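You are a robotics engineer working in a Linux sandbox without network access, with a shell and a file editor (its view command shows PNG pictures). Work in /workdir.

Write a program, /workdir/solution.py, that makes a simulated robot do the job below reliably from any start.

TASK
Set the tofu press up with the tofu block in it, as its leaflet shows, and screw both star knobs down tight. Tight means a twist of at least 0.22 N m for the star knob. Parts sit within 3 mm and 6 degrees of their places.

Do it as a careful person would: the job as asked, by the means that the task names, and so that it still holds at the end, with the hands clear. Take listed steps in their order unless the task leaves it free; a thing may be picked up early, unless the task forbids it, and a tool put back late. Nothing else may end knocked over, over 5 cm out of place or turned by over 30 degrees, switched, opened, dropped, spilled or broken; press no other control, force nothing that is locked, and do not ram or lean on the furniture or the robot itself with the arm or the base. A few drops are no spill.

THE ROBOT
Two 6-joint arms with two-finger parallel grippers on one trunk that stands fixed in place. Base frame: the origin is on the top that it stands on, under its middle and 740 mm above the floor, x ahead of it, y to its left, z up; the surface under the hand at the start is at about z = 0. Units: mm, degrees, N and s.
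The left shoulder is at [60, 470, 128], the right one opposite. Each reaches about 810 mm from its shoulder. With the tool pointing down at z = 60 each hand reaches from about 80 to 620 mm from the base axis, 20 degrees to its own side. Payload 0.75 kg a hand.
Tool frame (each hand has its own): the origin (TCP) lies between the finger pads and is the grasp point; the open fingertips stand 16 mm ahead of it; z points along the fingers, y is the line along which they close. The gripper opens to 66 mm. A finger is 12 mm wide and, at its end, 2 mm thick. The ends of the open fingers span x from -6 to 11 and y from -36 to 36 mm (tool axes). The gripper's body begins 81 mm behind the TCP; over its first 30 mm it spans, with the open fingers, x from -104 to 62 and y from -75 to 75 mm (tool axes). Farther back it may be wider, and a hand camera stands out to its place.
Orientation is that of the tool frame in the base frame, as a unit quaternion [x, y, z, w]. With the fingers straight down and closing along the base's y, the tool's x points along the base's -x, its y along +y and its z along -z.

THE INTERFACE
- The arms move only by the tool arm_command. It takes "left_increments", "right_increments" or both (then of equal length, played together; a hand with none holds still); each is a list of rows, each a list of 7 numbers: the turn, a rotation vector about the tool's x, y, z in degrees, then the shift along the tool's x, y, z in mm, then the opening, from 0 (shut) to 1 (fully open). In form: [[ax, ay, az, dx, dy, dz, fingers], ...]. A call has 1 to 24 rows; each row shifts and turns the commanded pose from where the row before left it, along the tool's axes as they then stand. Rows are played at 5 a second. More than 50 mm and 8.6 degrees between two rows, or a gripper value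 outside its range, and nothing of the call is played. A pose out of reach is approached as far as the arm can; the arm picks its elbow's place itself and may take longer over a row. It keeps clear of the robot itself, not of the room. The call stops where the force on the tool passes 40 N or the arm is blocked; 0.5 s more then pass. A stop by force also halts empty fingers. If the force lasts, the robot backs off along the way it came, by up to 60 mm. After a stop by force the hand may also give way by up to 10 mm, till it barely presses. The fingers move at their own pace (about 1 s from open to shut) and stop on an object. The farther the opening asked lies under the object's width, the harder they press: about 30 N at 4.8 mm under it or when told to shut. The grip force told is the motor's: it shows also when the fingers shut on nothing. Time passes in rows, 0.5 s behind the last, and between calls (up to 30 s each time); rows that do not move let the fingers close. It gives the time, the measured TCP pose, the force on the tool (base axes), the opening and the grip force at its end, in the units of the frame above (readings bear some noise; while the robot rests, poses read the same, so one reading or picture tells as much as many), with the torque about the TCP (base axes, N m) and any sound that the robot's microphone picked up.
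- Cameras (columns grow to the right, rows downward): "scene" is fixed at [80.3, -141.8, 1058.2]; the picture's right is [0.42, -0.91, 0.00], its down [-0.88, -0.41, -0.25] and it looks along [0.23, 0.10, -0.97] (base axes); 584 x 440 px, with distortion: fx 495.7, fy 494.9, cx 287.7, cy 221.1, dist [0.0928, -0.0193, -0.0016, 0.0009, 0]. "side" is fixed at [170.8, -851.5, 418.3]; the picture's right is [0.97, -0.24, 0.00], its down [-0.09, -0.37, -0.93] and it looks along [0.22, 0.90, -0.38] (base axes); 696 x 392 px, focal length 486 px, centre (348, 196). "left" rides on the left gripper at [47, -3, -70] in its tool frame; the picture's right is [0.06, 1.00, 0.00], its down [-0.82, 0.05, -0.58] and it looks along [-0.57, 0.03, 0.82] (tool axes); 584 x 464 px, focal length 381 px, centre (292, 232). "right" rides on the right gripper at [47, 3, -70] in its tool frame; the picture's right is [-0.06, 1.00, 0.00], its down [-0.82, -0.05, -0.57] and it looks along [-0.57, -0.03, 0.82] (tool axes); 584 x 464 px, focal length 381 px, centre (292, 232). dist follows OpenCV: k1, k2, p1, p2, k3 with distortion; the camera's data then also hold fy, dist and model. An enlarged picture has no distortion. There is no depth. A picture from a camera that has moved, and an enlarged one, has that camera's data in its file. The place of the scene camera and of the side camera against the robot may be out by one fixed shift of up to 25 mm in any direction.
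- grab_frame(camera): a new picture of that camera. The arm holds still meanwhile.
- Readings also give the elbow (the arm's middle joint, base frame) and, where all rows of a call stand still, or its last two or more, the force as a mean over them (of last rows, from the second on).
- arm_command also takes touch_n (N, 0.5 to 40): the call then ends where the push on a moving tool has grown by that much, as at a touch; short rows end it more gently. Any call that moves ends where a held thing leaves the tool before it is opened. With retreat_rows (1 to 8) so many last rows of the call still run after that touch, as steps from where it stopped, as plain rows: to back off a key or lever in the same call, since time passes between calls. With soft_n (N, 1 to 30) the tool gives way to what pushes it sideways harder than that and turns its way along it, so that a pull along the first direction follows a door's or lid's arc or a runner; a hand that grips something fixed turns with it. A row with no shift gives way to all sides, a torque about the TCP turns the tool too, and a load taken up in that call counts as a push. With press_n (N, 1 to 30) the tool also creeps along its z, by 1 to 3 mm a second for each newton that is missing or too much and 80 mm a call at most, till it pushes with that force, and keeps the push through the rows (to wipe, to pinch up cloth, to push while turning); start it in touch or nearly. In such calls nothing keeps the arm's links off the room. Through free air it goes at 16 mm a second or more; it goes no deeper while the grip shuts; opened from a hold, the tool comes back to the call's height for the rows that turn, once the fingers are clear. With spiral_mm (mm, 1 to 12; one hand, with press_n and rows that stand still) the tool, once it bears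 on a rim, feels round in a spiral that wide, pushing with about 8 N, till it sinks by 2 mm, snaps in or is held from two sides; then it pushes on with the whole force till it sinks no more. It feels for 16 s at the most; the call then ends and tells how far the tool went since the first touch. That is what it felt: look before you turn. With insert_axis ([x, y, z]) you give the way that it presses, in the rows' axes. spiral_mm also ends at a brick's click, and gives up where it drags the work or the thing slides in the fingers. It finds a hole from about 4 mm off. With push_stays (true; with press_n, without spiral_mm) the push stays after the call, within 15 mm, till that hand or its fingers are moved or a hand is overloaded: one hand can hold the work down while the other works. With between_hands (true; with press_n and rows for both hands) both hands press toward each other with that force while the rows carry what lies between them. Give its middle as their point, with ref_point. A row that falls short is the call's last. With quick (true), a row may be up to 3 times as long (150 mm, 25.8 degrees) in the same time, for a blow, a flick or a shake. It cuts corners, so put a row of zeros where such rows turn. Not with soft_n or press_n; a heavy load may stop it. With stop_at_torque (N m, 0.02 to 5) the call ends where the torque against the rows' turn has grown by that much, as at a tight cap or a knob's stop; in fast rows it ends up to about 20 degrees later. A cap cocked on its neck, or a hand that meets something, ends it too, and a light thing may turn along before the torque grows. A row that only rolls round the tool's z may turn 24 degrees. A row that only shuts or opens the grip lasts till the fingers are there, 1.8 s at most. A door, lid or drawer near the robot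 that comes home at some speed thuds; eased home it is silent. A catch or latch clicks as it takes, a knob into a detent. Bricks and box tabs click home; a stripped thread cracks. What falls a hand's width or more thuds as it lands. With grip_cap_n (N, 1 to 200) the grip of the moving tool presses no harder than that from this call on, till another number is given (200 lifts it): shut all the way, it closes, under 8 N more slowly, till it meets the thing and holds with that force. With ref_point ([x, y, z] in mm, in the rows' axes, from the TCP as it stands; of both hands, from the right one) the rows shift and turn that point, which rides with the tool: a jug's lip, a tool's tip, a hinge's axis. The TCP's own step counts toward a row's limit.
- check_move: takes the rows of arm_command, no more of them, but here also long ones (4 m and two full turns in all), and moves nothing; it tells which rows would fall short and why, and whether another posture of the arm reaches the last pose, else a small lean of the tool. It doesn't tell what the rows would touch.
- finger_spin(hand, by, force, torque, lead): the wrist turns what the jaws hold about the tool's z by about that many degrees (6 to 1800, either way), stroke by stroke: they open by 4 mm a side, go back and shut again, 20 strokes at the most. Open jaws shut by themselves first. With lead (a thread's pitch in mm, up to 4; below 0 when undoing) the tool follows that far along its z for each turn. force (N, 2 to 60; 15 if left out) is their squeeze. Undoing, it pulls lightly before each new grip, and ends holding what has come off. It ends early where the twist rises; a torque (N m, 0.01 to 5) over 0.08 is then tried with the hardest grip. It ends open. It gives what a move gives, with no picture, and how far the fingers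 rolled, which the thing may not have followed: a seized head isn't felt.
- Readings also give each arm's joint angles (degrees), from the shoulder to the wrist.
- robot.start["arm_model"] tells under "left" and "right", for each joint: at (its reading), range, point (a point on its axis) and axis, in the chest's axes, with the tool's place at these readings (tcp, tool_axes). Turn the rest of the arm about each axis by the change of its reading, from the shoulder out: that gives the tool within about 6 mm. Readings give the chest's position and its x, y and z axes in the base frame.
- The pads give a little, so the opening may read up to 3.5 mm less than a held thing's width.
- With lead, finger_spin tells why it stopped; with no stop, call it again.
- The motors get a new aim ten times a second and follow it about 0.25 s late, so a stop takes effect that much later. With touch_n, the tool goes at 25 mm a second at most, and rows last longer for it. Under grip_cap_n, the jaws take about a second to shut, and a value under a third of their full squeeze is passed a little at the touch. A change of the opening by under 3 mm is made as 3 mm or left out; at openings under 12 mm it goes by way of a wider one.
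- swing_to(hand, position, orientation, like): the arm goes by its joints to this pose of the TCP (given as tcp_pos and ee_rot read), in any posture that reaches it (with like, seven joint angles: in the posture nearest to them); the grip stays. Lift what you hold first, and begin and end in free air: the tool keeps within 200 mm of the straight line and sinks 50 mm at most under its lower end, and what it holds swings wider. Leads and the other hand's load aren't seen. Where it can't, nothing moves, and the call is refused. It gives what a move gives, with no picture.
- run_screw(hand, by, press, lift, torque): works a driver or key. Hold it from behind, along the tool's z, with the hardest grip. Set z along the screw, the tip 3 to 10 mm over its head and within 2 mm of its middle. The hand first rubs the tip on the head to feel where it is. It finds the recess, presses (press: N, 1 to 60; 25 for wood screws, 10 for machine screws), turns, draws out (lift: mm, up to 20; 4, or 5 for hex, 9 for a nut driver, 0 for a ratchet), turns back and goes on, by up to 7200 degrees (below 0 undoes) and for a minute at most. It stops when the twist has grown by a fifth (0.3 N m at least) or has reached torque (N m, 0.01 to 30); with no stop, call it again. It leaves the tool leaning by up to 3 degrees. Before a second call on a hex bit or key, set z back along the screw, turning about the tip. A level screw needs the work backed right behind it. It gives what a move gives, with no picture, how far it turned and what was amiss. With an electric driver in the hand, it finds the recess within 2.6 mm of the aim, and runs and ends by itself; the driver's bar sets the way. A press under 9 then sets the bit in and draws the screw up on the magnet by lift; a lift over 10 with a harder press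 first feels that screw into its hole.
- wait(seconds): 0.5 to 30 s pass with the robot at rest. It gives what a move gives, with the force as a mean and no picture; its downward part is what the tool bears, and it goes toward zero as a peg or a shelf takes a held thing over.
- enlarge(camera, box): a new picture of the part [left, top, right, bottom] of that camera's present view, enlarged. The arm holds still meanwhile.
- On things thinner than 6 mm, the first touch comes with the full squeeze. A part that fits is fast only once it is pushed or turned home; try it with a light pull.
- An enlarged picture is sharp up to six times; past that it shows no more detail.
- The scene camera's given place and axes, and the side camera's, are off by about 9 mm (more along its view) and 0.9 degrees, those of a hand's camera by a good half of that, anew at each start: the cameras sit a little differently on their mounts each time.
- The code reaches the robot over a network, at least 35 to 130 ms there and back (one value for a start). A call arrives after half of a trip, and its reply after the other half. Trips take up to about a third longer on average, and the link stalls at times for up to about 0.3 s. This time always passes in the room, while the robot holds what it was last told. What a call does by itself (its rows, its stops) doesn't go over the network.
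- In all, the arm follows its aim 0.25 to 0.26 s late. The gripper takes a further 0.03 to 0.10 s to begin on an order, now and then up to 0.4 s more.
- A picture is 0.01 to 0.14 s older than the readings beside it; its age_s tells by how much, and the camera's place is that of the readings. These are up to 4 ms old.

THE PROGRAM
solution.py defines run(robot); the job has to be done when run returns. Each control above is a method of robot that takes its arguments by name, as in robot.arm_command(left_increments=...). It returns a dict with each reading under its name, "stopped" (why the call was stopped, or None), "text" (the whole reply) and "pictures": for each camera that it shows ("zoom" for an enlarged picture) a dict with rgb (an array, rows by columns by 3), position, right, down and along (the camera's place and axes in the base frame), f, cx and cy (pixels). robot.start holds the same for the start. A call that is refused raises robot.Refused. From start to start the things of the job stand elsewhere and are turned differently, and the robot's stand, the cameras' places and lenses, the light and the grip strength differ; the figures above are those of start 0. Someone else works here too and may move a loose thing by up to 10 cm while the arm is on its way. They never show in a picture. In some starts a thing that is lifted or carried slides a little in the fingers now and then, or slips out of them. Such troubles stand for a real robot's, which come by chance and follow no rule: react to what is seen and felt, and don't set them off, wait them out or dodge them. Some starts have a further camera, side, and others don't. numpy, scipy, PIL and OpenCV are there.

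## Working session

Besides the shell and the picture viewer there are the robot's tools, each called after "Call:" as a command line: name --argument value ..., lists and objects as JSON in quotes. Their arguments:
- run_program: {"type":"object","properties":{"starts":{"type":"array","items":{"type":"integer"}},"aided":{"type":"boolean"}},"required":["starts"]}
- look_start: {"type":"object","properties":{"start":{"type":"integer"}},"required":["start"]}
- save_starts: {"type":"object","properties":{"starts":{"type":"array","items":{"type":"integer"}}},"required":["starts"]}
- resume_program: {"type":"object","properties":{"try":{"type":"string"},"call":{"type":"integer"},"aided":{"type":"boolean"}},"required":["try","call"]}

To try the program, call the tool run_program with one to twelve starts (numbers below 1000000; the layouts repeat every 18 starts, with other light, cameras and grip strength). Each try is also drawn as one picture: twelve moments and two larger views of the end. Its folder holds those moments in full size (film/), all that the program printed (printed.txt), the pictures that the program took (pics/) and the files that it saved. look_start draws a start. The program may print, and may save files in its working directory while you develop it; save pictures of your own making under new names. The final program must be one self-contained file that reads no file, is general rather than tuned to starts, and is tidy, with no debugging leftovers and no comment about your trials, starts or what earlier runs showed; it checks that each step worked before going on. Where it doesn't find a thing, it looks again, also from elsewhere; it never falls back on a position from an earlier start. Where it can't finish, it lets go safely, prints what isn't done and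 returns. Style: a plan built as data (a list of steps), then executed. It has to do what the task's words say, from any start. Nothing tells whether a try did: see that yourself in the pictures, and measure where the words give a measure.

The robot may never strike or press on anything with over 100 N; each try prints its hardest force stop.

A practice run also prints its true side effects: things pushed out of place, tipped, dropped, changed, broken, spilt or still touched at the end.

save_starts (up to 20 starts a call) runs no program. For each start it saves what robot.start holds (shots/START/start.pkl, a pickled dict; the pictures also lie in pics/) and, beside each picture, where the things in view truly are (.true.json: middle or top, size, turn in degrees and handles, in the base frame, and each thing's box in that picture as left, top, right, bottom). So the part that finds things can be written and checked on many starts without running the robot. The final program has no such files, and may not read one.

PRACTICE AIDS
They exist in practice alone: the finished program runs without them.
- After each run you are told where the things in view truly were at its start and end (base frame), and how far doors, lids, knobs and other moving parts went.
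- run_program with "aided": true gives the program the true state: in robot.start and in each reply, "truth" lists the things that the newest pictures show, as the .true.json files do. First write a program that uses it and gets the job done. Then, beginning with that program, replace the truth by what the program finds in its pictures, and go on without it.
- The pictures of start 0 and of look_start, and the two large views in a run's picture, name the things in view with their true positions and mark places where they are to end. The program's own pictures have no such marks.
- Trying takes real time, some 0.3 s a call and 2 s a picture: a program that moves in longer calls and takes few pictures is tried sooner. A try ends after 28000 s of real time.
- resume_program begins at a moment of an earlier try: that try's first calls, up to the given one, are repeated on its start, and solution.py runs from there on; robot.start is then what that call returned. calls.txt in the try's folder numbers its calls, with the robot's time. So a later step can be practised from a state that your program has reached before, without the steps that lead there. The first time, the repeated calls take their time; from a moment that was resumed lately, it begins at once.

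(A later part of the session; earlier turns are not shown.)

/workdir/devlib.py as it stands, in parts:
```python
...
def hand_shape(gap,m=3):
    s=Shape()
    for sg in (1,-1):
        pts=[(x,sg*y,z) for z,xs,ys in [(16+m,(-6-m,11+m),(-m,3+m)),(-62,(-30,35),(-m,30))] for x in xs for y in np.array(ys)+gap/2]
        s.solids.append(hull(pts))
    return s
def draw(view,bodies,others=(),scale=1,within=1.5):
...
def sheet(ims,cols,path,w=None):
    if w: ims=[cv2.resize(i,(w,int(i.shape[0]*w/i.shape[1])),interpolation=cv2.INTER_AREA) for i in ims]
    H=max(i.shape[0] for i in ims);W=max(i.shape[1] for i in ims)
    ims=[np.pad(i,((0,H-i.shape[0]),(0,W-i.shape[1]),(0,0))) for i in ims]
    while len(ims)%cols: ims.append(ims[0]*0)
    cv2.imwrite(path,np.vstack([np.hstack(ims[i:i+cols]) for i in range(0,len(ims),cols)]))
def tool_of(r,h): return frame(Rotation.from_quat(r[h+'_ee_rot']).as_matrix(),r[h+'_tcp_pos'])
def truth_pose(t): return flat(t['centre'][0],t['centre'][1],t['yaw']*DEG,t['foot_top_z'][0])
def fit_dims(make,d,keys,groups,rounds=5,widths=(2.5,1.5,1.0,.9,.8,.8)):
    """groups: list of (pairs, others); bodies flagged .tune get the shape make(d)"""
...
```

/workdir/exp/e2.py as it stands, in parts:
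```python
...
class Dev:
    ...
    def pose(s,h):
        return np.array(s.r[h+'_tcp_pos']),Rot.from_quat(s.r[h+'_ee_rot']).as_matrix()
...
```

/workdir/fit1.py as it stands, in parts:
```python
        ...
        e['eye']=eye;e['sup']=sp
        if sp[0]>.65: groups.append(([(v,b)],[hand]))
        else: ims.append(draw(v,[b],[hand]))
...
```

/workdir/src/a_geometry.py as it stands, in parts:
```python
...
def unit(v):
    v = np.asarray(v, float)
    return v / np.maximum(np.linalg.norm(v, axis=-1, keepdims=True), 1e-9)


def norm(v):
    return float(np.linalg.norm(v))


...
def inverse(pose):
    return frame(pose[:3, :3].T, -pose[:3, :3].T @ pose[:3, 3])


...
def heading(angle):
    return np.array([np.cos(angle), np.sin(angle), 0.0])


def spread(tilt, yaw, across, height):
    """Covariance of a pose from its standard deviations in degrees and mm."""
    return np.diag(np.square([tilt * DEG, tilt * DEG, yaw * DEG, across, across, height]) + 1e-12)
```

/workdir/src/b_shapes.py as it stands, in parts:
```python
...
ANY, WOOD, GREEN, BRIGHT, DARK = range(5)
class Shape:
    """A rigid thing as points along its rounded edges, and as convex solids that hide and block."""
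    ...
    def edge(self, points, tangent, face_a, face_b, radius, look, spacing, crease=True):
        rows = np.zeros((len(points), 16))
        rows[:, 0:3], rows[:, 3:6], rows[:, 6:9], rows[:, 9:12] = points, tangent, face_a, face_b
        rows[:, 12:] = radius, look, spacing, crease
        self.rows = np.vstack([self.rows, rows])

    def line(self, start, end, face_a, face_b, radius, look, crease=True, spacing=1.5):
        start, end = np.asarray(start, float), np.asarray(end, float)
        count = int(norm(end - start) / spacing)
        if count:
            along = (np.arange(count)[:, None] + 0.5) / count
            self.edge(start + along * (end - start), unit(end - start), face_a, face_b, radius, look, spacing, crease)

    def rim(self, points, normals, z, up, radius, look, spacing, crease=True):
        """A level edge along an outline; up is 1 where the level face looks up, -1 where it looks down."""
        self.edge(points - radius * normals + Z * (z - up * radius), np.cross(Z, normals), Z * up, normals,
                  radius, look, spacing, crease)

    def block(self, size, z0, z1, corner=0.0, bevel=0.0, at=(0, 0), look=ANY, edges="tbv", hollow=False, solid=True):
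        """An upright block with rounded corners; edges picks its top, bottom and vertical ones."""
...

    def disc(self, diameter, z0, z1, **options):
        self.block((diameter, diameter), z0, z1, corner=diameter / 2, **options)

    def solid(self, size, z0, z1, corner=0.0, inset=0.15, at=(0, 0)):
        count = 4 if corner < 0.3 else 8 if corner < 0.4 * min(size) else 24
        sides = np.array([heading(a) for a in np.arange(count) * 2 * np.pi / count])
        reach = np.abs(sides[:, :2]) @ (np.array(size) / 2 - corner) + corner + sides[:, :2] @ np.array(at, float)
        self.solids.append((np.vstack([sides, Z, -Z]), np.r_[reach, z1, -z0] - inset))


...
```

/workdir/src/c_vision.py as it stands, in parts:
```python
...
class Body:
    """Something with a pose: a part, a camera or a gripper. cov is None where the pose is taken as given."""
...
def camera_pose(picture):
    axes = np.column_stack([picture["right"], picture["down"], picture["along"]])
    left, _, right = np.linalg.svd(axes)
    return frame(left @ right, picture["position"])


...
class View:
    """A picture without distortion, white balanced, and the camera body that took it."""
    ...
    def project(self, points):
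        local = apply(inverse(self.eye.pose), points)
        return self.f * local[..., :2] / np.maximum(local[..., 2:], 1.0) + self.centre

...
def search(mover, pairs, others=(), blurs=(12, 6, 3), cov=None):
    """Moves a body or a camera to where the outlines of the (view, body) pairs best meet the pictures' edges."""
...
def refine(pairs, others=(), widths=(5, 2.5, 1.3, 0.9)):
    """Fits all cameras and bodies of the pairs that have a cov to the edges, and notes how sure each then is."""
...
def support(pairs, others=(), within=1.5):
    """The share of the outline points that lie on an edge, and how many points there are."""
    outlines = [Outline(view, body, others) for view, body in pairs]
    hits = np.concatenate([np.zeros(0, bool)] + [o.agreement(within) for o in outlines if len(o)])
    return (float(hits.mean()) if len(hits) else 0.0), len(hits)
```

Call:
run_program --starts '[1,5]' --aided true

```text
start 1: the program ran to its end; ended at 144 s after 183 calls; force stops 0; side effects: none; picture: runs/006_start1/film.png
truly, at the start (base frame, mm): press base middle [393.0, -30.0, 66.0], turned 100.0 degrees; drip pan middle [151.0, 35.0, 11.0], turned -79.0 degrees; draining grid middle [286.0, 256.0, 19.0], turned -64.0 degrees; tofu block middle [447.0, 409.0, 25.0], turned -65.0 degrees; pressing board middle [454.0, -301.0, 17.0], turned 92.0 degrees; steel collar middle [267.0, -81.0, 4.0], turned -26.0 degrees; spacer sleeve middle [246.0, 53.0, 12.0], turned 87.0 degrees; steel collar middle [372.0, -348.0, 4.0], turned 158.0 degrees; spacer sleeve middle [96.0, -200.0, 12.0], turned -141.0 degrees; star knob middle [189.0, -349.0, 11.0], turned -107.0 degrees; star knob middle [348.0, -231.0, 11.0], turned -116.0 degrees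; tofu press leaflet middle [609.0, 53.0, 133.0], turned -92.0 degrees; tofu dish middle [447.0, 409.0, 5.0], turned -65.0 degrees
truly, at the end (base frame, mm): press base middle [393.0, -30.0, 66.0], turned 100.0 degrees; drip pan middle [151.0, 35.0, 11.0], turned -79.0 degrees; draining grid middle [286.0, 256.0, 19.0], turned -64.0 degrees; tofu block middle [447.0, 409.0, 25.0], turned -65.0 degrees; pressing board middle [454.0, -301.0, 17.0], turned 92.0 degrees; steel collar middle [267.0, -81.0, 4.0], turned -26.0 degrees; spacer sleeve middle [246.0, 53.0, 12.0], turned 87.0 degrees; steel collar middle [372.0, -348.0, 4.0], turned 158.0 degrees; spacer sleeve middle [96.0, -200.0, 12.0], turned -141.0 degrees; star knob middle [189.0, -349.0, 11.0], turned -107.0 degrees; star knob middle [348.0, -231.0, 11.0], turned -116.0 degrees; salt pot middle [307.0, -790.0, 21.0], turned -90.0 degrees; juice glass middle [397.0, -790.0, 43.0], turned -90.0 degrees; tofu dish middle [447.0, 409.0, 5.0], turned -65.0 degrees; pepper shaker middle [237.0, -890.0, 31.0], turned -90.0 degrees; oil cruet middle [417.0, -890.0, 46.0], turned -90.0 degrees
truly, parts that move: light switch rocker turns from -7 (shut) to 7 (open) degrees: 7 at the start, 7 to 7 on the way, 7 at the end
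go left [-7.   3.9 -0.8] [-1.3 -0.3  0.5] None
go right [  99.9 -108.9  -25.8] [ -14.1   17.8 -114.5] None

start 5: the program ran to its end; ended at 107 s after 159 calls; force stops 0; side effects: none; picture: runs/006_start5/film.png
truly, at the start (base frame, mm): press base middle [404.0, -25.0, 66.0], turned 110.0 degrees; drip pan middle [390.0, 219.0, 11.0], turned -56.0 degrees; draining grid middle [152.0, 68.0, 19.0], turned 53.0 degrees; tofu block middle [251.0, 395.0, 25.0], turned -92.0 degrees; pressing board middle [544.0, -302.0, 17.0], turned -168.0 degrees; steel collar middle [282.0, -213.0, 4.0], turned -35.0 degrees; spacer sleeve middle [232.0, -147.0, 12.0], turned -4.0 degrees; steel collar middle [231.0, -61.0, 4.0], turned -114.0 degrees; spacer sleeve middle [393.0, -386.0, 12.0], turned 155.0 degrees; star knob middle [288.0, -327.0, 11.0], turned 100.0 degrees; star knob middle [363.0, -254.0, 11.0], turned -127.0 degrees; tofu dish middle [251.0, 395.0, 5.0], turned -92.0 degrees; light switch rocker middle [734.0, 450.0, 453.0], turned to 7.0 degrees (shut -7.0, open 7.0)
truly, at the end (base frame, mm): press base middle [404.0, -25.0, 66.0], turned 110.0 degrees; drip pan middle [390.0, 219.0, 11.0], turned -56.0 degrees; draining grid middle [152.0, 68.0, 19.0], turned 53.0 degrees; tofu block middle [251.0, 395.0, 25.0], turned -92.0 degrees; pressing board middle [544.0, -302.0, 17.0], turned -168.0 degrees; steel collar middle [282.0, -213.0, 4.0], turned -35.0 degrees; spacer sleeve middle [232.0, -147.0, 12.0], turned -4.0 degrees; steel collar middle [231.0, -61.0, 4.0], turned -114.0 degrees; spacer sleeve middle [393.0, -386.0, 12.0], turned 155.0 degrees; star knob middle [288.0, -327.0, 11.0], turned 100.0 degrees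; star knob middle [363.0, -254.0, 11.0], turned -127.0 degrees; tofu dish middle [251.0, 395.0, 5.0], turned -92.0 degrees
truly, parts that move: light switch rocker turns from -7 (shut) to 7 (open) degrees: 7 at the start, 7 to 7 on the way, 7 at the end
go left [-7.9 -1.7 -2.5] [-0.3 -0.1  0.1] None
go left [ 5.5  7.3 -6.3] [ 1.5 -0.2  0.6] None
go left [ -27.3 -119.2    9.3] [  -6.4   -6.2 -108.5] None
go left [0.1 1.6 9.3] [-0.5 -1.6  0.2] None
go left [-6.9 -3.4 -5.6] [-0.8  1.2  0.1] None
go right [3.9 2.  7.2] [ 0. -1.  0.] None
```

```bash
cd /workdir; cat > tmp/v.py <<'E'
import sys;sys.path.insert(0,'.')
from devlib import *
D=pickle.load(open('runs/006_start5/log.pkl','rb'))
ims=[]
for name,idx in [('star knob',[1,3,5,9]),('steel collar',[1,3]),('spacer sleeve',[1,3]),('drip pan',[1,6,12]),('draining grid',[7])]:
    L=[e for e in D['log'] if e['tag'][0]==name]
    ims+=[L[i]['pic']['rgb'][::-1,::-1,::-1] for i in idx if i<len(L)]
sheet(ims,4,'tmp/a.png',460)
E
python3 tmp/v.py
```

```text
(no output)
```

View /workdir/tmp/a.png

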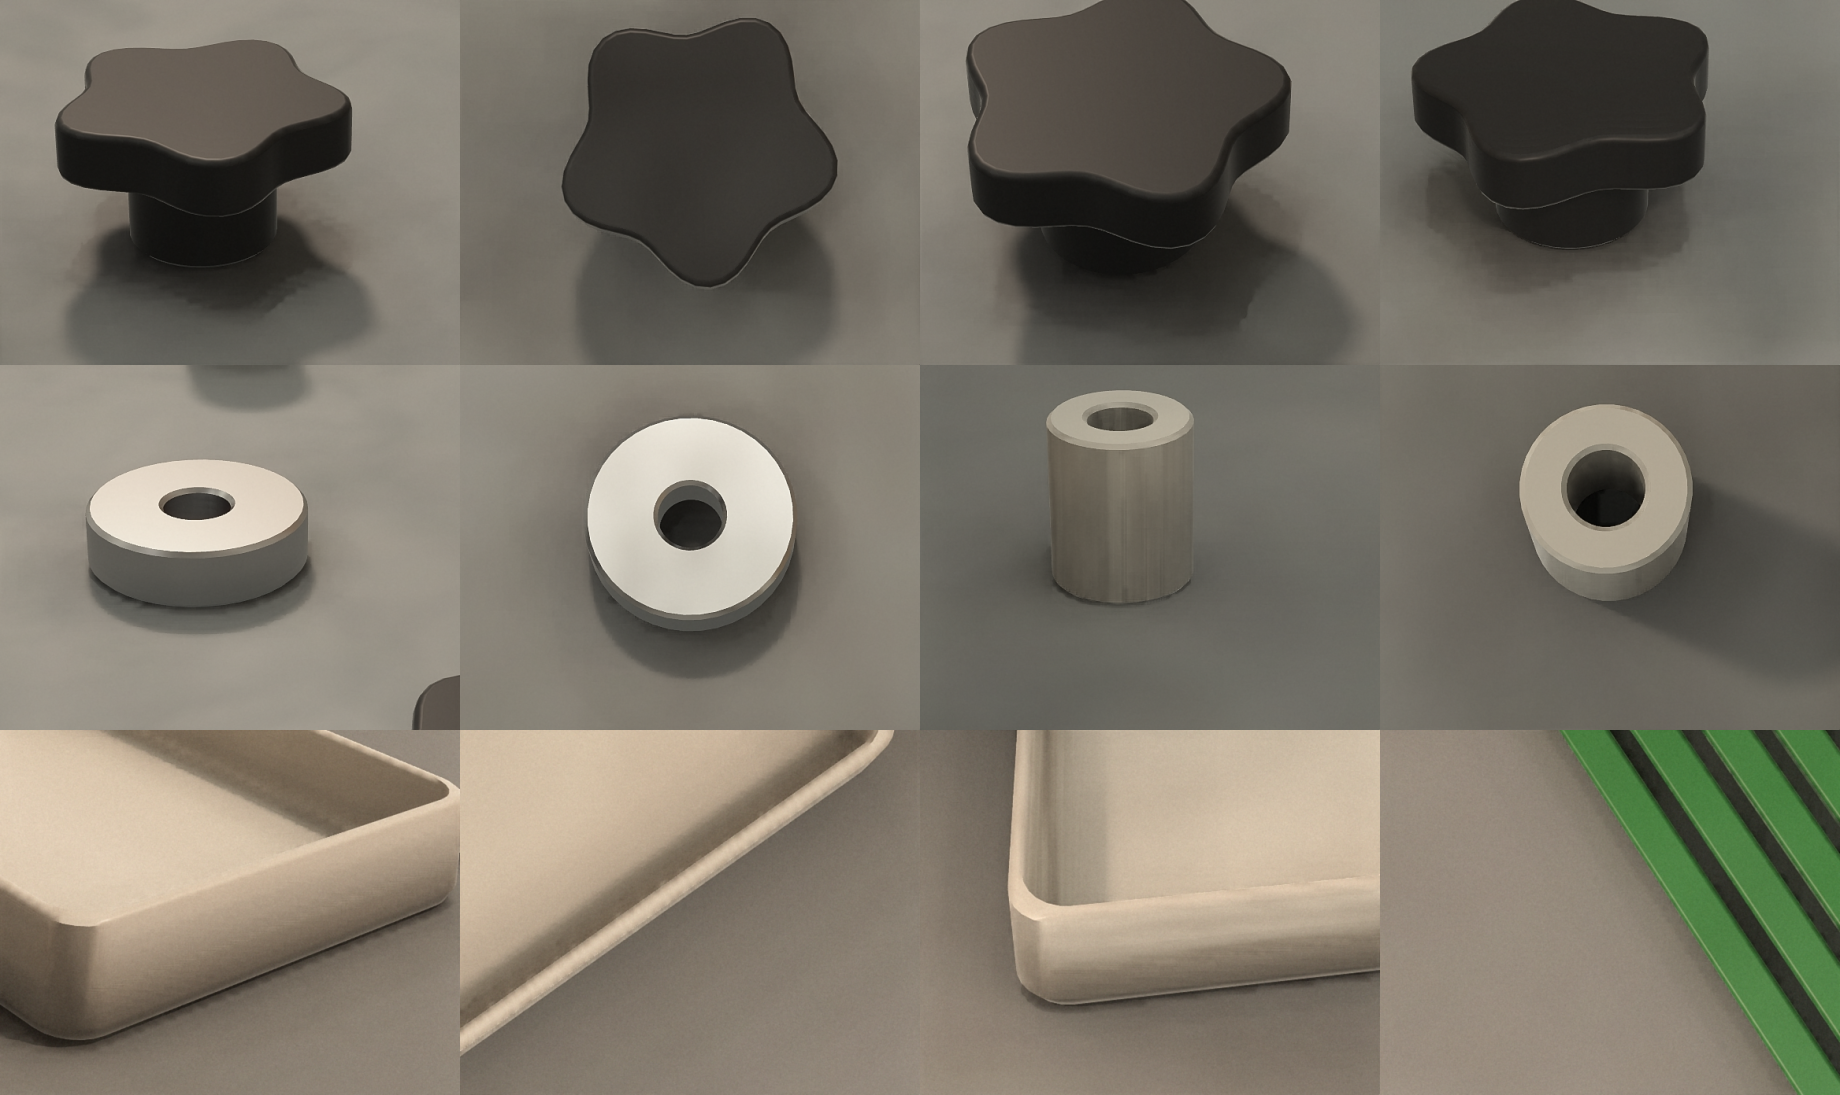

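```bash
cd /workdir; python3 - <<'E'
s=open('src/b_shapes.py').read()
s=s.replace('''    def disc(self, diameter, z0, z1, **options):
        self.block((diameter, diameter), z0, z1, corner=diameter / 2, **options)
''','''    def lathe(self, profile, at=(0, 0), look=ANY, spacing=0.5):
        """A turned surface through (radius, z) points, listed with the material on the left."""
        profile, middle = np.array(profile, float), np.array([at[0], at[1], 0.0])
        faces = unit(np.diff(profile, axis=0))[:, ::-1] * [1, -1]
        for (radius, z), before, after in zip(profile[1:-1], faces[:-1], faces[1:]):
            count = int(2 * np.pi * radius / spacing)
            out = np.array([heading(a) for a in np.arange(count) * 2 * np.pi / count])
            self.edge(middle + radius * out + z * Z, np.cross(Z, out), before[0] * out + before[1] * Z,
                      after[0] * out + after[1] * Z, 0, look, spacing)
        for (radius, z0), (_, z1), face in zip(profile[:-1], profile[1:], faces):
            for k in range(4 if face[0] > 0.999 else 0):
                self.line(middle + Z * (z0 + 0.3), middle + Z * (z1 - 0.3), heading(k * np.pi / 2),
                          heading((k + 1) * np.pi / 2), radius, look, crease=False, spacing=spacing)
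''')
open('src/b_shapes.py','w').write(s)
E
cat > dims.py <<'E'
from devlib import *
def base(d):
    s=Shape()
    s.block((224,140),d['steel'],d['top'],corner=d['bev'],bevel=d['bev'],look=WOOD)
    s.block((d['sx'],d['sy']),0,d['steel'],corner=.5,bevel=.5,edges='b')
    z=d['top'];h=d['fh']
    s.block((d['fox'],d['foy']),z,z+h,corner=.4,bevel=.4,solid=False,edges='tb')
    s.block((d['fix'],d['fiy']),z,z+h,bevel=.4,hollow=True,edges='tb')
    for k in (1,-1):
        s.solid((d['fox'],(d['foy']-d['fiy'])/2),z,z+h,inset=.3,at=(0,k*(d['foy']+d['fiy'])/4))
        s.solid(((d['fox']-d['fix'])/2,d['foy']),z,z+h,inset=.3,at=(k*(d['fox']+d['fix'])/4,0))
        r=d['rd']/2;at=(k*d['rx'],0)
        s.lathe([(r,z),(r,d['rh']-d['rc']),(r-d['rc'],d['rh']),(0,d['rh'])],at)
        s.solid((8,8),z,d['rh']-.5,4,.3,at)
    return s
def board(d):
    s=Shape()
    s.block((216,d['w']),0,d['t'],look=WOOD)
    s.block((d['hx'],d['hy']),d['t']-1,d['h'],corner=d['bev'],bevel=d['bev'],edges='tv')
    for k in (1,-1): s.lathe([(9,d['t']),(d['hd']/2,d['t']),(d['hd']/2,0)],(k*d['rx'],0))
    return s
def pan(d):
    s=Shape();w=d['wall']
    s.block((140,d['w']),0,d['h'],corner=d['c'],bevel=d['bev'],look=BRIGHT,edges='t',solid=False)
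    s.block((140-d['tp'],d['w']-d['tp']),0,d['h'],corner=d['c'],bevel=d['bb'],look=BRIGHT,edges='bv',solid=False)
    s.block((140-2*w,d['w']-2*w),0,d['h'],corner=d['c']-w,bevel=d['bev'],hollow=True,edges='t')
    s.solid((140,104),0,3,d['c'],1.5)
    for k in (1,-1):
        s.solid((130,3),1,22,0,.8,(0,k*50.5));s.solid((3,94),1,22,0,.8,(k*68.5,0))
    return s
def grid(d):
    s=Shape()
    s.block((128,d['w']),d['z0'],d['t'],corner=.8,bevel=.8,look=GREEN,edges='t')
    for k in (1,-1):
        s.block((d['ew'],d['w']),0,d['t'],corner=.8,bevel=.8,look=GREEN,edges='bv',at=(k*(64-d['ew']/2),0))
        s.block((d['tt'],d['tw']),d['t']-1,d['h'],corner=d['bev'],bevel=d['bev'],look=GREEN,edges='tv',at=(k*d['tx'],0))
        s.line((-54,k*(d['w']/2-.8),d['z0']+.8),(54,k*(d['w']/2-.8),d['z0']+.8),-Z,k*Y,.8,GREEN)
    for j in range(6):
        for k in (1,-1):
            y=(j-2.5)*d['pitch']+k*(d['gap']/2+.8)
            s.line((-54,y,d['t']-.8),(54,y,d['t']-.8),Z,-k*Y,.8,ANY)
    return s
def tofu(d):
    s=Shape();s.block((98,d['w']),0,d['h'],corner=d['bev'],bevel=d['bev'],look=BRIGHT);return s
def ring(d):
    s=Shape();R=d['D']/2;r=d['d']/2;h=d['h'];c=d['c'];e=d['e']
    s.lathe([(r,0),(R-c,0),(R,c),(R,h-c),(R-c,h),(r+e,h),(r,h-e),(r,0)]);s.solid((2*R,2*R),0,h-c,R,c);return s
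def knob(d):
    s=Shape();a=np.arange(240)*2*np.pi/240
    r=d['R']-d['a']+d['a']*np.cos(5*a)+d['a2']*(np.cos(10*a)-1)
    P=np.stack([r*np.cos(a),r*np.sin(a),0*a],1);N=np.cross(unit(np.roll(P,-1,0)-np.roll(P,1,0)),Z)
    s.rim(P,N,d['h'],1,d['bev'],DARK,.5);s.rim(P,N,d['z'],-1,d['bev'],DARK,.5)
    s.lathe([(0,0),(d['hub']/2,0),(d['hub']/2,d['z'])],look=DARK)
    s.solid((31,31),d['z'],d['h'],15.5,.5);s.solid((d['hub'],)*2,0,d['z'],d['hub']/2,.3)
    for k in range(5): s.solid((12,12),d['z'],d['h'],6,.5,at=14*heading(k*2*np.pi/5)[:2])
    return s
M={'press base':(base,dict(steel=4,top=19,bev=1.5,sx=224,sy=140,fh=5,fox=153,foy=117,fix=143,fiy=107,rd=8,rh=133,rx=90,rc=.8),'steel top bev fh fox foy fix fiy rd rx rc'),
'pressing board':(board,dict(w=80,t=14,hx=80,hy=18,h=34,bev=3,hd=10,rx=90),'w t hx hy bev hd rx'),
'drip pan':(pan,dict(w=104,h=22,c=8,bev=1.3,wall=3,tp=0,bb=1.5),'w c bev wall tp bb'),
'draining grid':(grid,dict(w=88,t=8,z0=3,ew=8,tt=4,tw=40,h=38,bev=1.5,tx=58,pitch=13,gap=3.5),'w t z0 tt tw bev tx pitch gap'),
'tofu block':(tofu,dict(w=56,h=42,bev=2.5),'w h bev'),
'steel collar':(ring,dict(D=30,d=9.4,h=8,c=.6,e=.6),'d h c e'),
'spacer sleeve':(ring,dict(D=20,d=9.2,h=24,c=.6,e=.6),'d h c e'),
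'star knob':(knob,dict(R=20,a=2,a2=0,h=21.4,z=12,bev=1,hub=20),'a a2 z bev hub')}
if __name__=='__main__':
  ims=[]
  for name in sys.argv[1:]:
    name=[n for n in M if n.endswith(name)][0]
    make,d,keys=M[name];groups=[]
    for st in (1,5):
        D=pickle.load(open(f'runs/006_start{st}/log.pkl','rb'));G={}
        for e in D['log']:
            if e['tag'][0]==name: G.setdefault((e['cam'],e['tag']),[]).append(e)
        for (cam,tag),es in G.items():
            ts=D['truth'][name];eye=Body(None,camera_pose(es[0]['pic']),spread(3,3,12,12));vs=[View(e['pic'],eye) for e in es]
            t=min(ts,key=lambda t:norm(vs[0].project(np.array(t['centre']))-[292,200]))
            if norm(vs[0].project(np.array(t['centre']))-[292,200])>120: continue
            b=Body(make(d),truth_pose(t));b.tune=1
            hand=Body(hand_shape(66,5),tool_of(es[0]['r'],cam));rel=inverse(eye.pose)@hand.pose
            small=max(t['size'])<50
            if small:
                b.cov=spread(2,40 if 'knob' in name else .01,12,6);eye.cov=None
            mv=b if small else eye
            search(mv,[(vs[0],b)],[],blurs=(16,8,4,2))
            hand.pose=eye.pose@rel;refine([(vs[0],b)],[hand],(3,1.5,1));hand.pose=eye.pose@rel
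            pairs=[(v,b) for v in vs[1:]]
            if small: search(b,pairs,[],blurs=(8,4,2),cov=spread(2,5 if 'knob' in name else .01,1,2))
            refine(pairs,[hand],(6,4,2.5,1.5));sp=support(pairs,[hand],2.5);print(round(sp[0],2),end=' ')
            if sp[0]>.4: groups.append((pairs,[hand]))
    print(name)
    d=fit_dims(make,d,keys.split(),groups,rounds=9,widths=(5,4,3,2.5,2,1.5,1.2,1))
    print([round(support(*g)[0],2) for g in groups])
    for g in (groups[0],groups[2]): ims.append(draw(g[0][0][0],[g[0][0][1]],g[1]))
  sheet(ims,4,'tmp/a.png',440)
E
(python3 dims.py base > tmp/o1.txt 2>&1 &) ; time python3 dims.py board pan grid block collar sleeve knob; cat tmp/o1.txt
```

```text
0.98 0.99 0.89 0.95 0.99 0.96 pressing board
{'w': 79.59, 't': 13.74, 'hx': 79.29, 'hy': 17.66, 'bev': 2.37, 'hd': 10.12, 'rx': 90.14} rms 0.4 sd [0.04 0.02 0.11 0.08 0.14 0.05 0.04]
[0.98, 0.88, 0.88, 0.92, 0.98, 0.87]
0.73 1.0 0.62 1.0 0.97 0.72 0.79 0.79 0.7 0.55 drip pan
{'w': 104.48, 'c': 8.55, 'bev': 1.75, 'wall': 3.51, 'tp': 0.12, 'bb': 4.47} rms 0.71 sd [0.08 0.08 0.1  0.05 0.08 0.08]
[0.72, 0.74, 0.53, 0.94, 0.98, 0.82, 0.75, 0.66, 0.67, 0.49]
0.68 0.6 0.76 0.38 0.42 0.4 0.42 0.3 0.55 draining grid
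{'w': 86.64, 't': 8.33, 'z0': 2.13, 'tt': 4.39, 'tw': 41.12, 'bev': 2.23, 'tx': 57.23, 'pitch': 12.68, 'gap': 3.72} rms 0.79 sd [0.06 0.03 0.04 0.07 0.06 0.12 0.03 0.01 0.01]
[0.69, 0.42, 0.82, 0.24, 0.32, 0.52]
1.0 1.0 0.84 0.99 0.99 0.97 0.98 0.9 0.92 0.99 tofu block
{'w': 56.19, 'h': 42.1, 'bev': 2.44} rms 0.58 sd [0.03 0.05 0.12]
[0.93, 1.0, 0.72, 0.96, 0.91, 0.96, 0.83, 0.74, 0.79, 0.95]
0.98 0.72 0.92 0.96 0.99 0.99 0.94 0.98 0.95 0.99 steel collar
{'d': 9.11, 'h': 8.04, 'c': 0.61, 'e': 0.61} rms 0.44 sd [0.02 0.01 0.01 0.01]
[0.86, 0.68, 0.9, 0.94, 0.98, 0.92, 0.94, 0.95, 0.91, 0.98]
1.0 0.96 0.98 0.99 1.0 1.0 0.9 0.0 0.39 0.96 spacer sleeve
{'d': 9.07, 'h': 24.07, 'c': 0.59, 'e': 0.62} rms 0.46 sd [0.02 0.03 0.01 0.01]
[0.99, 0.96, 0.96, 0.93, 0.99, 0.98, 0.9, 0.96]
0.44 0.98 0.88 0.89 0.91 0.26 0.99 0.75 0.79 0.63 star knob
{'a': 2.16, 'a2': 0.01, 'z': 11.98, 'bev': 2.24, 'hub': 19.65} rms 0.63 sd [0.01 0.01 0.05 0.08 0.05]
[0.34, 0.93, 0.98, 0.93, 0.99, 1.0, 0.89, 0.82, 0.78]
0.74 0.82 0.87 0.77 press base
Traceback (most recent call last):
  File "/workdir/dims.py", line 91, in <module>
    d=fit_dims(make,d,keys.split(),groups,rounds=9,widths=(5,4,3,2.5,2,1.5,1.2,1))
  File "/workdir/devlib.py", line 36, in fit_dims
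    sh=make(d);per=[make({**d,k:d[k]+1e-4}) for k in keys]
  File "/workdir/dims.py", line 13, in base
    s.lathe([(r,z),(r,d['rh']-d['rc']),(r-d['rc'],d['rh']),(0,d['rh'])],at)
    ~~~~~~~^^^^^^^^^^^^^^^^^^^^^^^^^^^^^^^^^^^^^^^^^^^^^^^^^^^^^^^^^^^^^^^^
  File "b_shapes", line 66, in lathe
    for k,s in zip(keys,st): d[k]=d[k]+float(s)*1.3
                  ^^^^^^^^^^^^^^^^^^^^^
ValueError: operands could not be broadcast together with shapes (3,) (0,) 
real	0m31.360s
user	0m30.341s
sys	0m0.:00s
```

View /workdir/tmp/a.png

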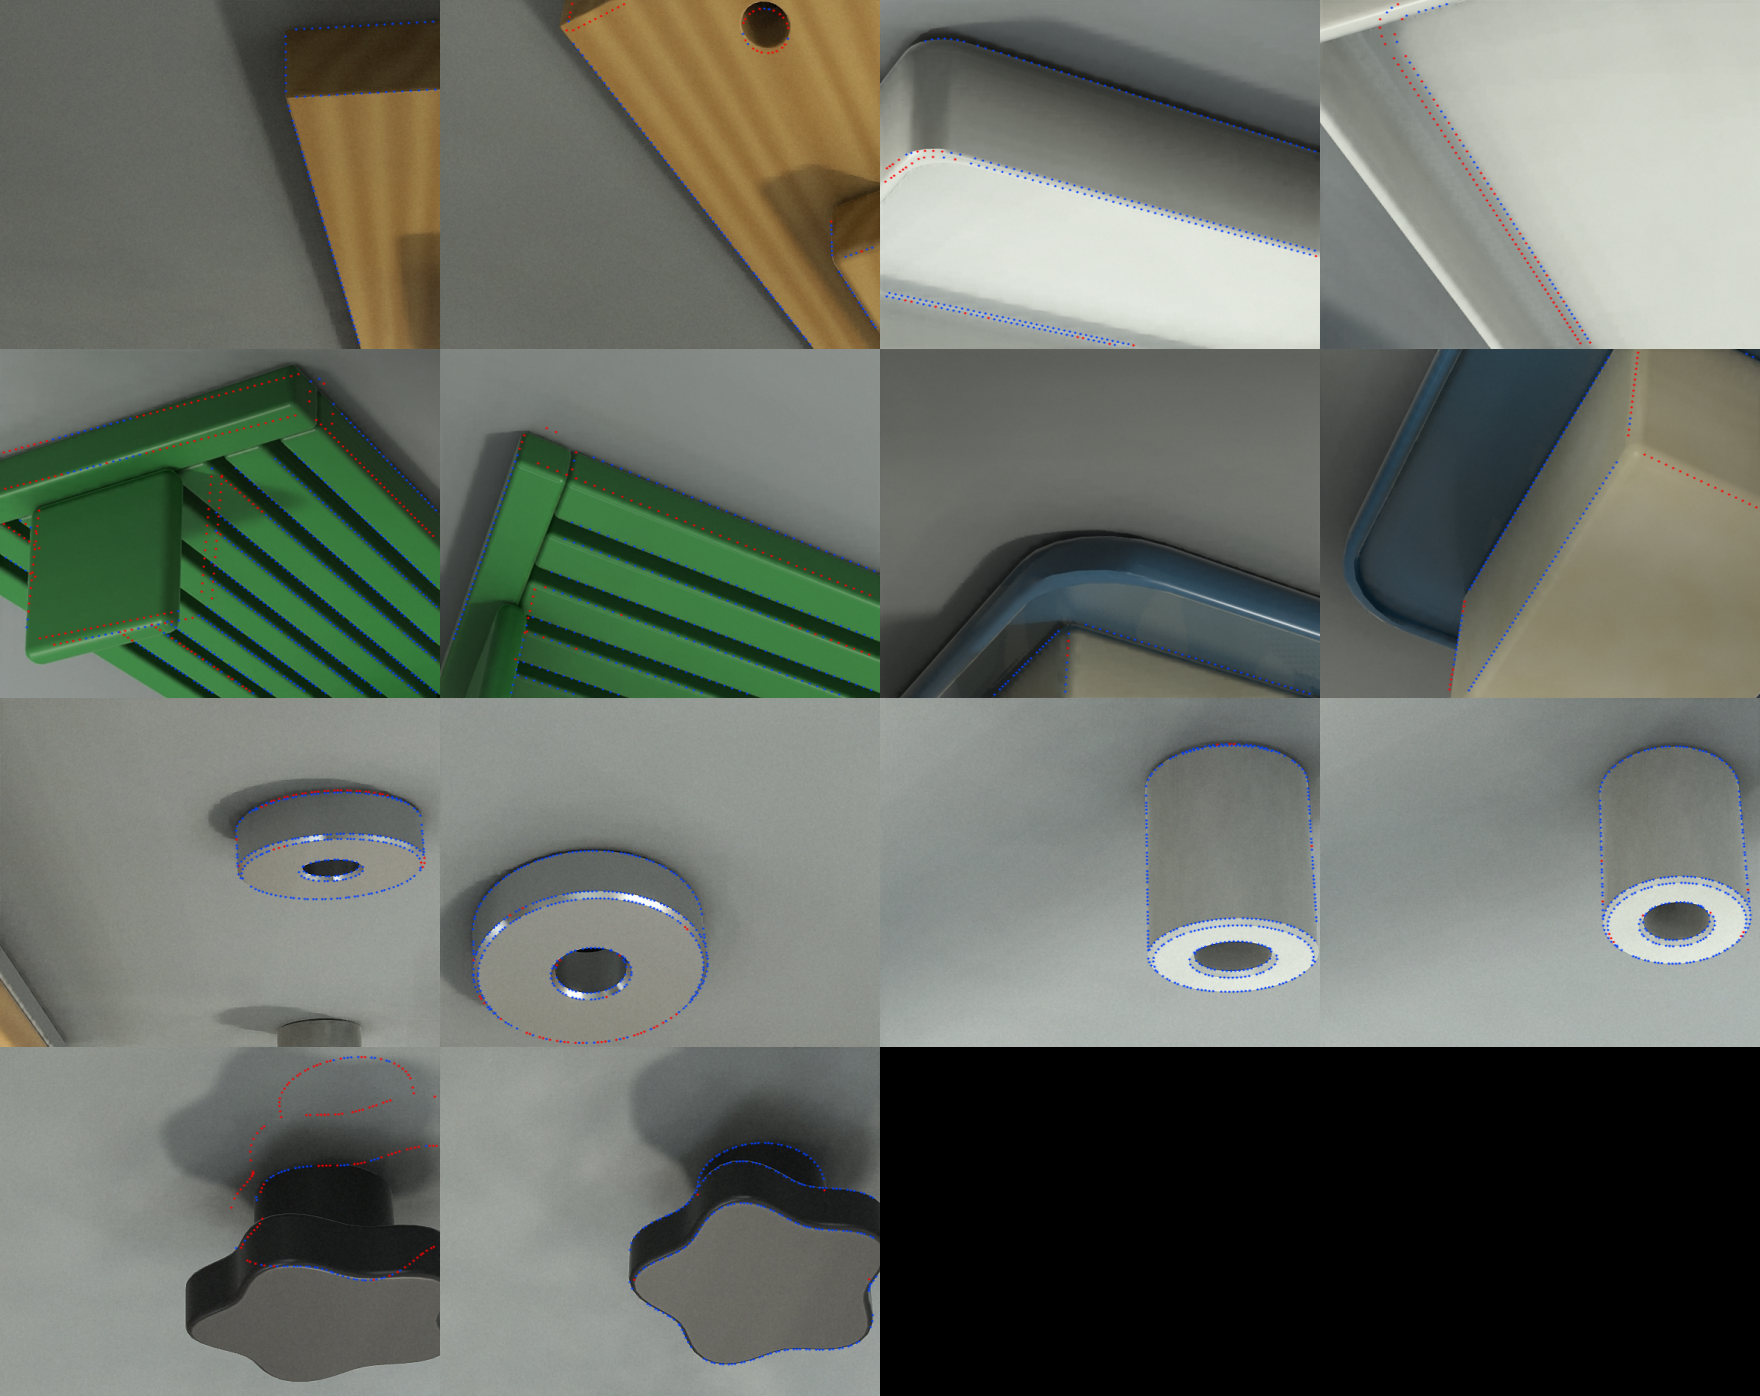

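```bash
cd /workdir; cat > dims2.py <<'E'
from dims import *
L=pickle.load(open('runs/004_start0/log.pkl','rb'))
T={t['name']:t for t in json.load(open('shots/0/pics/000_scene.true.json'))['things']}
ims=[]
M['draining grid'][1].update(w=88,t=9,z0=3,ew=8,tt=4,tw=40,bev=1.5,tx=58,pitch=13,gap=3.5)
for name,idx in [('press base',(2,3,11)),('draining grid',(5,13)),('drip pan',(4,12)),('pressing board',(7,15))]:
    make,d,keys=M[name];groups=[]
    for k in idx:
        c,p,r=L[k]
        eye=Body(None,camera_pose(p),spread(1,1,12,12));v=View(p,eye,np.array([1.06,1,.9]))
        b=Body(make(d),truth_pose(T[name]));b.tune=1
        search(eye,[(v,b)],blurs=(24,12,6,3));refine([(v,b)]);groups.append(([(v,b)],[]))
    for it in range(2): d=fit_dims(make,d,keys.split(),groups,rounds=5,widths=(1.5,1.2,1) if it==0 else (.8,))
    print([round(support(*g)[0],2) for g in groups])
    if 'grid' in name or 'pan' in name:
        for g in groups: ims.append(draw(g[0][0][0],[g[0][0][1]],g[1],1.4))
sheet(ims,2,'tmp/a.png',800)
E
python3 dims2.py
```

```text
{'steel': 4.83, 'top': 17.96, 'bev': 1.29, 'fh': 5.05, 'fox': 153.29, 'foy': 117.47, 'fix': 143.74, 'fiy': 107.48, 'rd': 7.77, 'rx': 90.33, 'rc': 1.08} rms 0.57 sd [0.17 0.13 0.14 0.04 0.13 0.1  0.13 0.11 0.03 0.09 0.17]
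{'steel': 4.65, 'top': 17.97, 'bev': 1.34, 'fh': 5.04, 'fox': 153.25, 'foy': 117.52, 'fix': 143.66, 'fiy': 107.44, 'rd': 7.82, 'rx': 90.29, 'rc': 1.28} rms 0.44 sd [0.17 0.13 0.14 0.04 0.14 0.11 0.14 0.11 0.03 0.09 0.19]
[0.9, 0.9, 0.9]
{'w': 89.03, 't': 8.02, 'z0': 2.61, 'tt': 5.71, 'tw': 39.4, 'bev': 5.25, 'tx': 57.79, 'pitch': 12.88, 'gap': 2.97} rms 0.7 sd [0.12 0.07 0.11 0.19 0.32 0.34 0.07 0.02 0.06]
{'w': 88.84, 't': 7.95, 'z0': 2.53, 'tt': 3.5, 'tw': 39.82, 'bev': 4.52, 'tx': 57.84, 'pitch': 12.88, 'gap': 2.97} rms 0.52 sd [0.11 0.07 0.11 0.22 0.29 0.35 0.07 0.03 0.06]
[0.61, 0.41]
{'w': 104.28, 'c': 8.14, 'bev': 0.65, 'wall': 3.04, 'tp': 0.45, 'bb': 3.3} rms 0.49 sd [0.17 0.24 0.38 0.17 0.26 0.33]
{'w': 104.25, 'c': 7.98, 'bev': 0.14, 'wall': 2.88, 'tp': 0.19, 'bb': 3.5} rms 0.38 sd [0.18 0.25 0.39 0.17 0.26 0.34]
[0.71, 0.97]
{'w': 79.75, 't': 13.64, 'hx': 81.29, 'hy': 19.52, 'bev': 5.86, 'hd': 9.92, 'rx': 90.07} rms 0.3 sd [0.1  0.08 0.41 0.25 0.41 0.17 0.13]
{'w': 79.76, 't': 13.61, 'hx': 81.35, 'hy': 19.59, 'bev': 6.01, 'hd': 9.91, 'rx': 90.07} rms 0.26 sd [0.1  0.08 0.42 0.26 0.42 0.17 0.13]
[0.99, 0.98]
```

View /workdir/tmp/a.png

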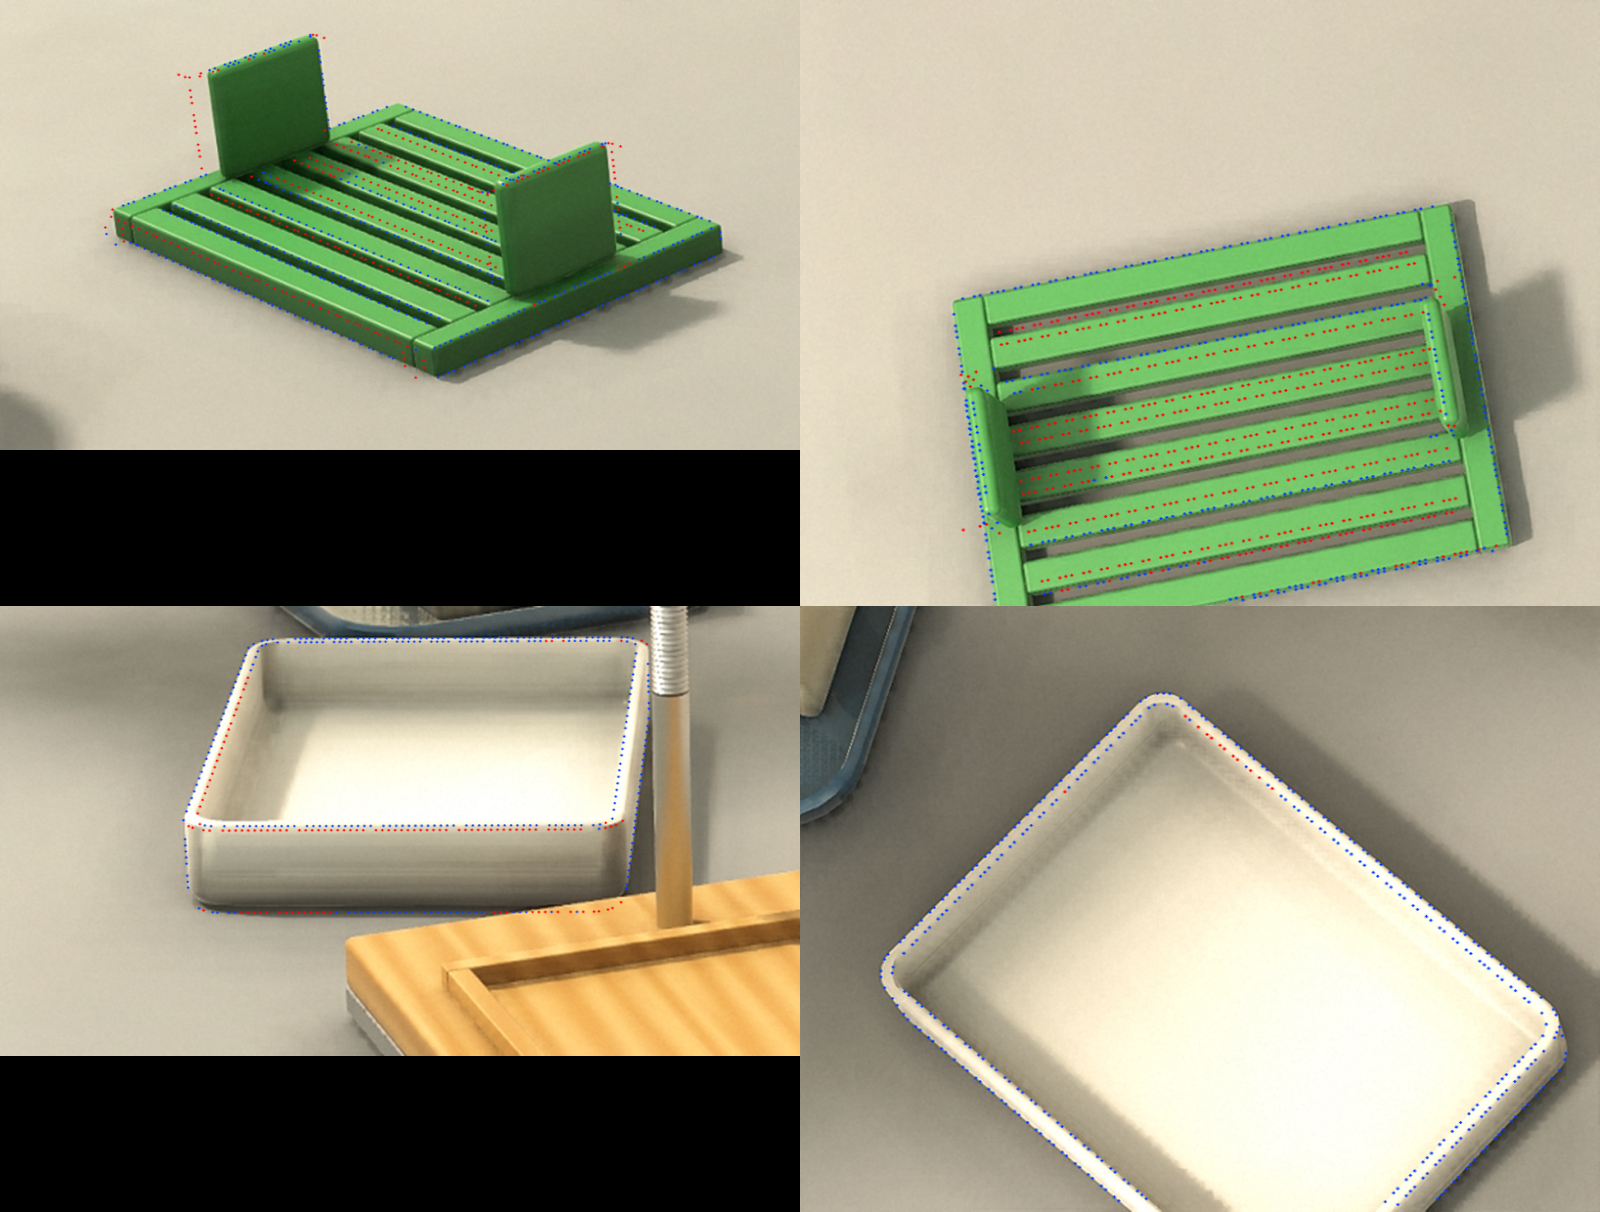

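```bash
cd /workdir; python3 - <<'E'
s=open('dims.py').read()
s=s.replace("for j in range(6):","for j in range(7):").replace("(j-2.5)","(j-3)")
s=s.replace("tw=40,h=38,bev=1.5,tx=58,pitch=13,gap=3.5),'w t z0 tt tw bev tx pitch gap'","tw=36,h=38,bev=1.5,tx=58,pitch=11.3,gap=3.7),'w t tt tw tx pitch gap'").replace("z0=3,ew","z0=0,ew")
s=s.replace("steel=4,top=19,bev=1.5,sx=224,sy=140,fh=5,fox=153,foy=117,fix=143,fiy=107,rd=8,rh=133,rx=90,rc=.8),'steel top bev fh fox foy fix fiy rd rx rc'","steel=4.5,top=18,bev=1.3,sx=224,sy=140,fh=5,fox=153,foy=117,fix=143,fiy=107,rd=7.8,rh=133,rx=90,rc=1),'steel top bev fh fox foy fix fiy rx rd'")
s=s.replace("widths=(5,4,3,2.5,2,1.5,1.2,1)","widths=(2,1.5,1.2,1)").replace("sp[0]>.4","sp[0]>.65")
s=s.replace("c=8,bev=1.3,wall=3,tp=0,bb=1.5),'w c bev wall tp bb'","c=8,bev=.8,wall=3,tp=0,bb=3),'w bev wall bb'")
s=s.replace("print([round(support(*g)[0],2) for g in groups])","print([round(support(*g)[0],2) for g in groups]);pickle.dump((d,[[(v.rgb.astype(np.uint8),) for v,b in g[0]][:0] for g in groups]),open('tmp/d.pkl','wb'))")
s=s.replace("for g in (groups[0],groups[2]): ims.append(draw(g[0][0][0],[g[0][0][1]],g[1]))","for g in groups[:1]:\n        for v,b in g[0]: ims.append(draw(v,[b],g[1]))")
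open('dims.py','w').write(s)
s=open('dims2.py').read()
s=s.replace("M['draining grid'][1].update(w=88,t=9,z0=3,ew=8,tt=4,tw=40,bev=1.5,tx=58,pitch=13,gap=3.5)\n","").replace("[('press base',(2,3,11)),('draining grid',(5,13)),('drip pan',(4,12)),('pressing board',(7,15))]","[('draining grid',(5,13))]")
open('dims2.py','w').write(s)
E
python3 dims2.py; python3 dims.py base grid pan
```

```text
{'w': 88.35, 't': 8.0, 'tt': 2.48, 'tw': 34.51, 'tx': 57.65, 'pitch': 11.49, 'gap': 3.58} rms 0.49 sd [0.11 0.05 0.11 0.13 0.06 0.01 0.03]
{'w': 88.53, 't': 7.98, 'tt': 2.52, 'tw': 34.57, 'tx': 57.68, 'pitch': 11.5, 'gap': 3.57} rms 0.41 sd [0.11 0.05 0.12 0.14 0.06 0.01 0.03]
[0.93, 0.98]
0.83 0.81 0.88 0.91 press base
{'steel': 3.97, 'top': 17.44, 'bev': 2.12, 'fh': 5.01, 'fox': 152.79, 'foy': 116.8, 'fix': 142.84, 'fiy': 106.56, 'rx': 89.89, 'rd': 7.76} rms 0.68 sd [0.04 0.03 0.06 0.02 0.05 0.04 0.05 0.05 0.02 0.01]
[0.81, 0.71, 0.82, 0.86]
0.87 0.95 0.93 0.91 0.79 0.87 0.75 0.83 0.8 draining grid
{'w': 87.86, 't': 8.29, 'tt': 3.4, 'tw': 36.07, 'tx': 57.4, 'pitch': 11.44, 'gap': 3.4} rms 0.58 sd [0.02 0.01 0.02 0.04 0.01 0.   0.01]
[0.89, 0.97, 0.93, 0.92, 0.82, 0.96, 0.64, 0.9, 0.81]
0.75 1.0 0.68 1.0 0.94 0.85 0.83 0.77 0.72 0.41 drip pan
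{'w': 104.02, 'bev': 0.79, 'wall': 3.03, 'bb': 4.43} rms 0.66 sd [0.04 0.07 0.03 0.04]
[0.69, 0.99, 0.51, 0.97, 0.96, 0.79, 0.69, 0.66, 0.58]
```

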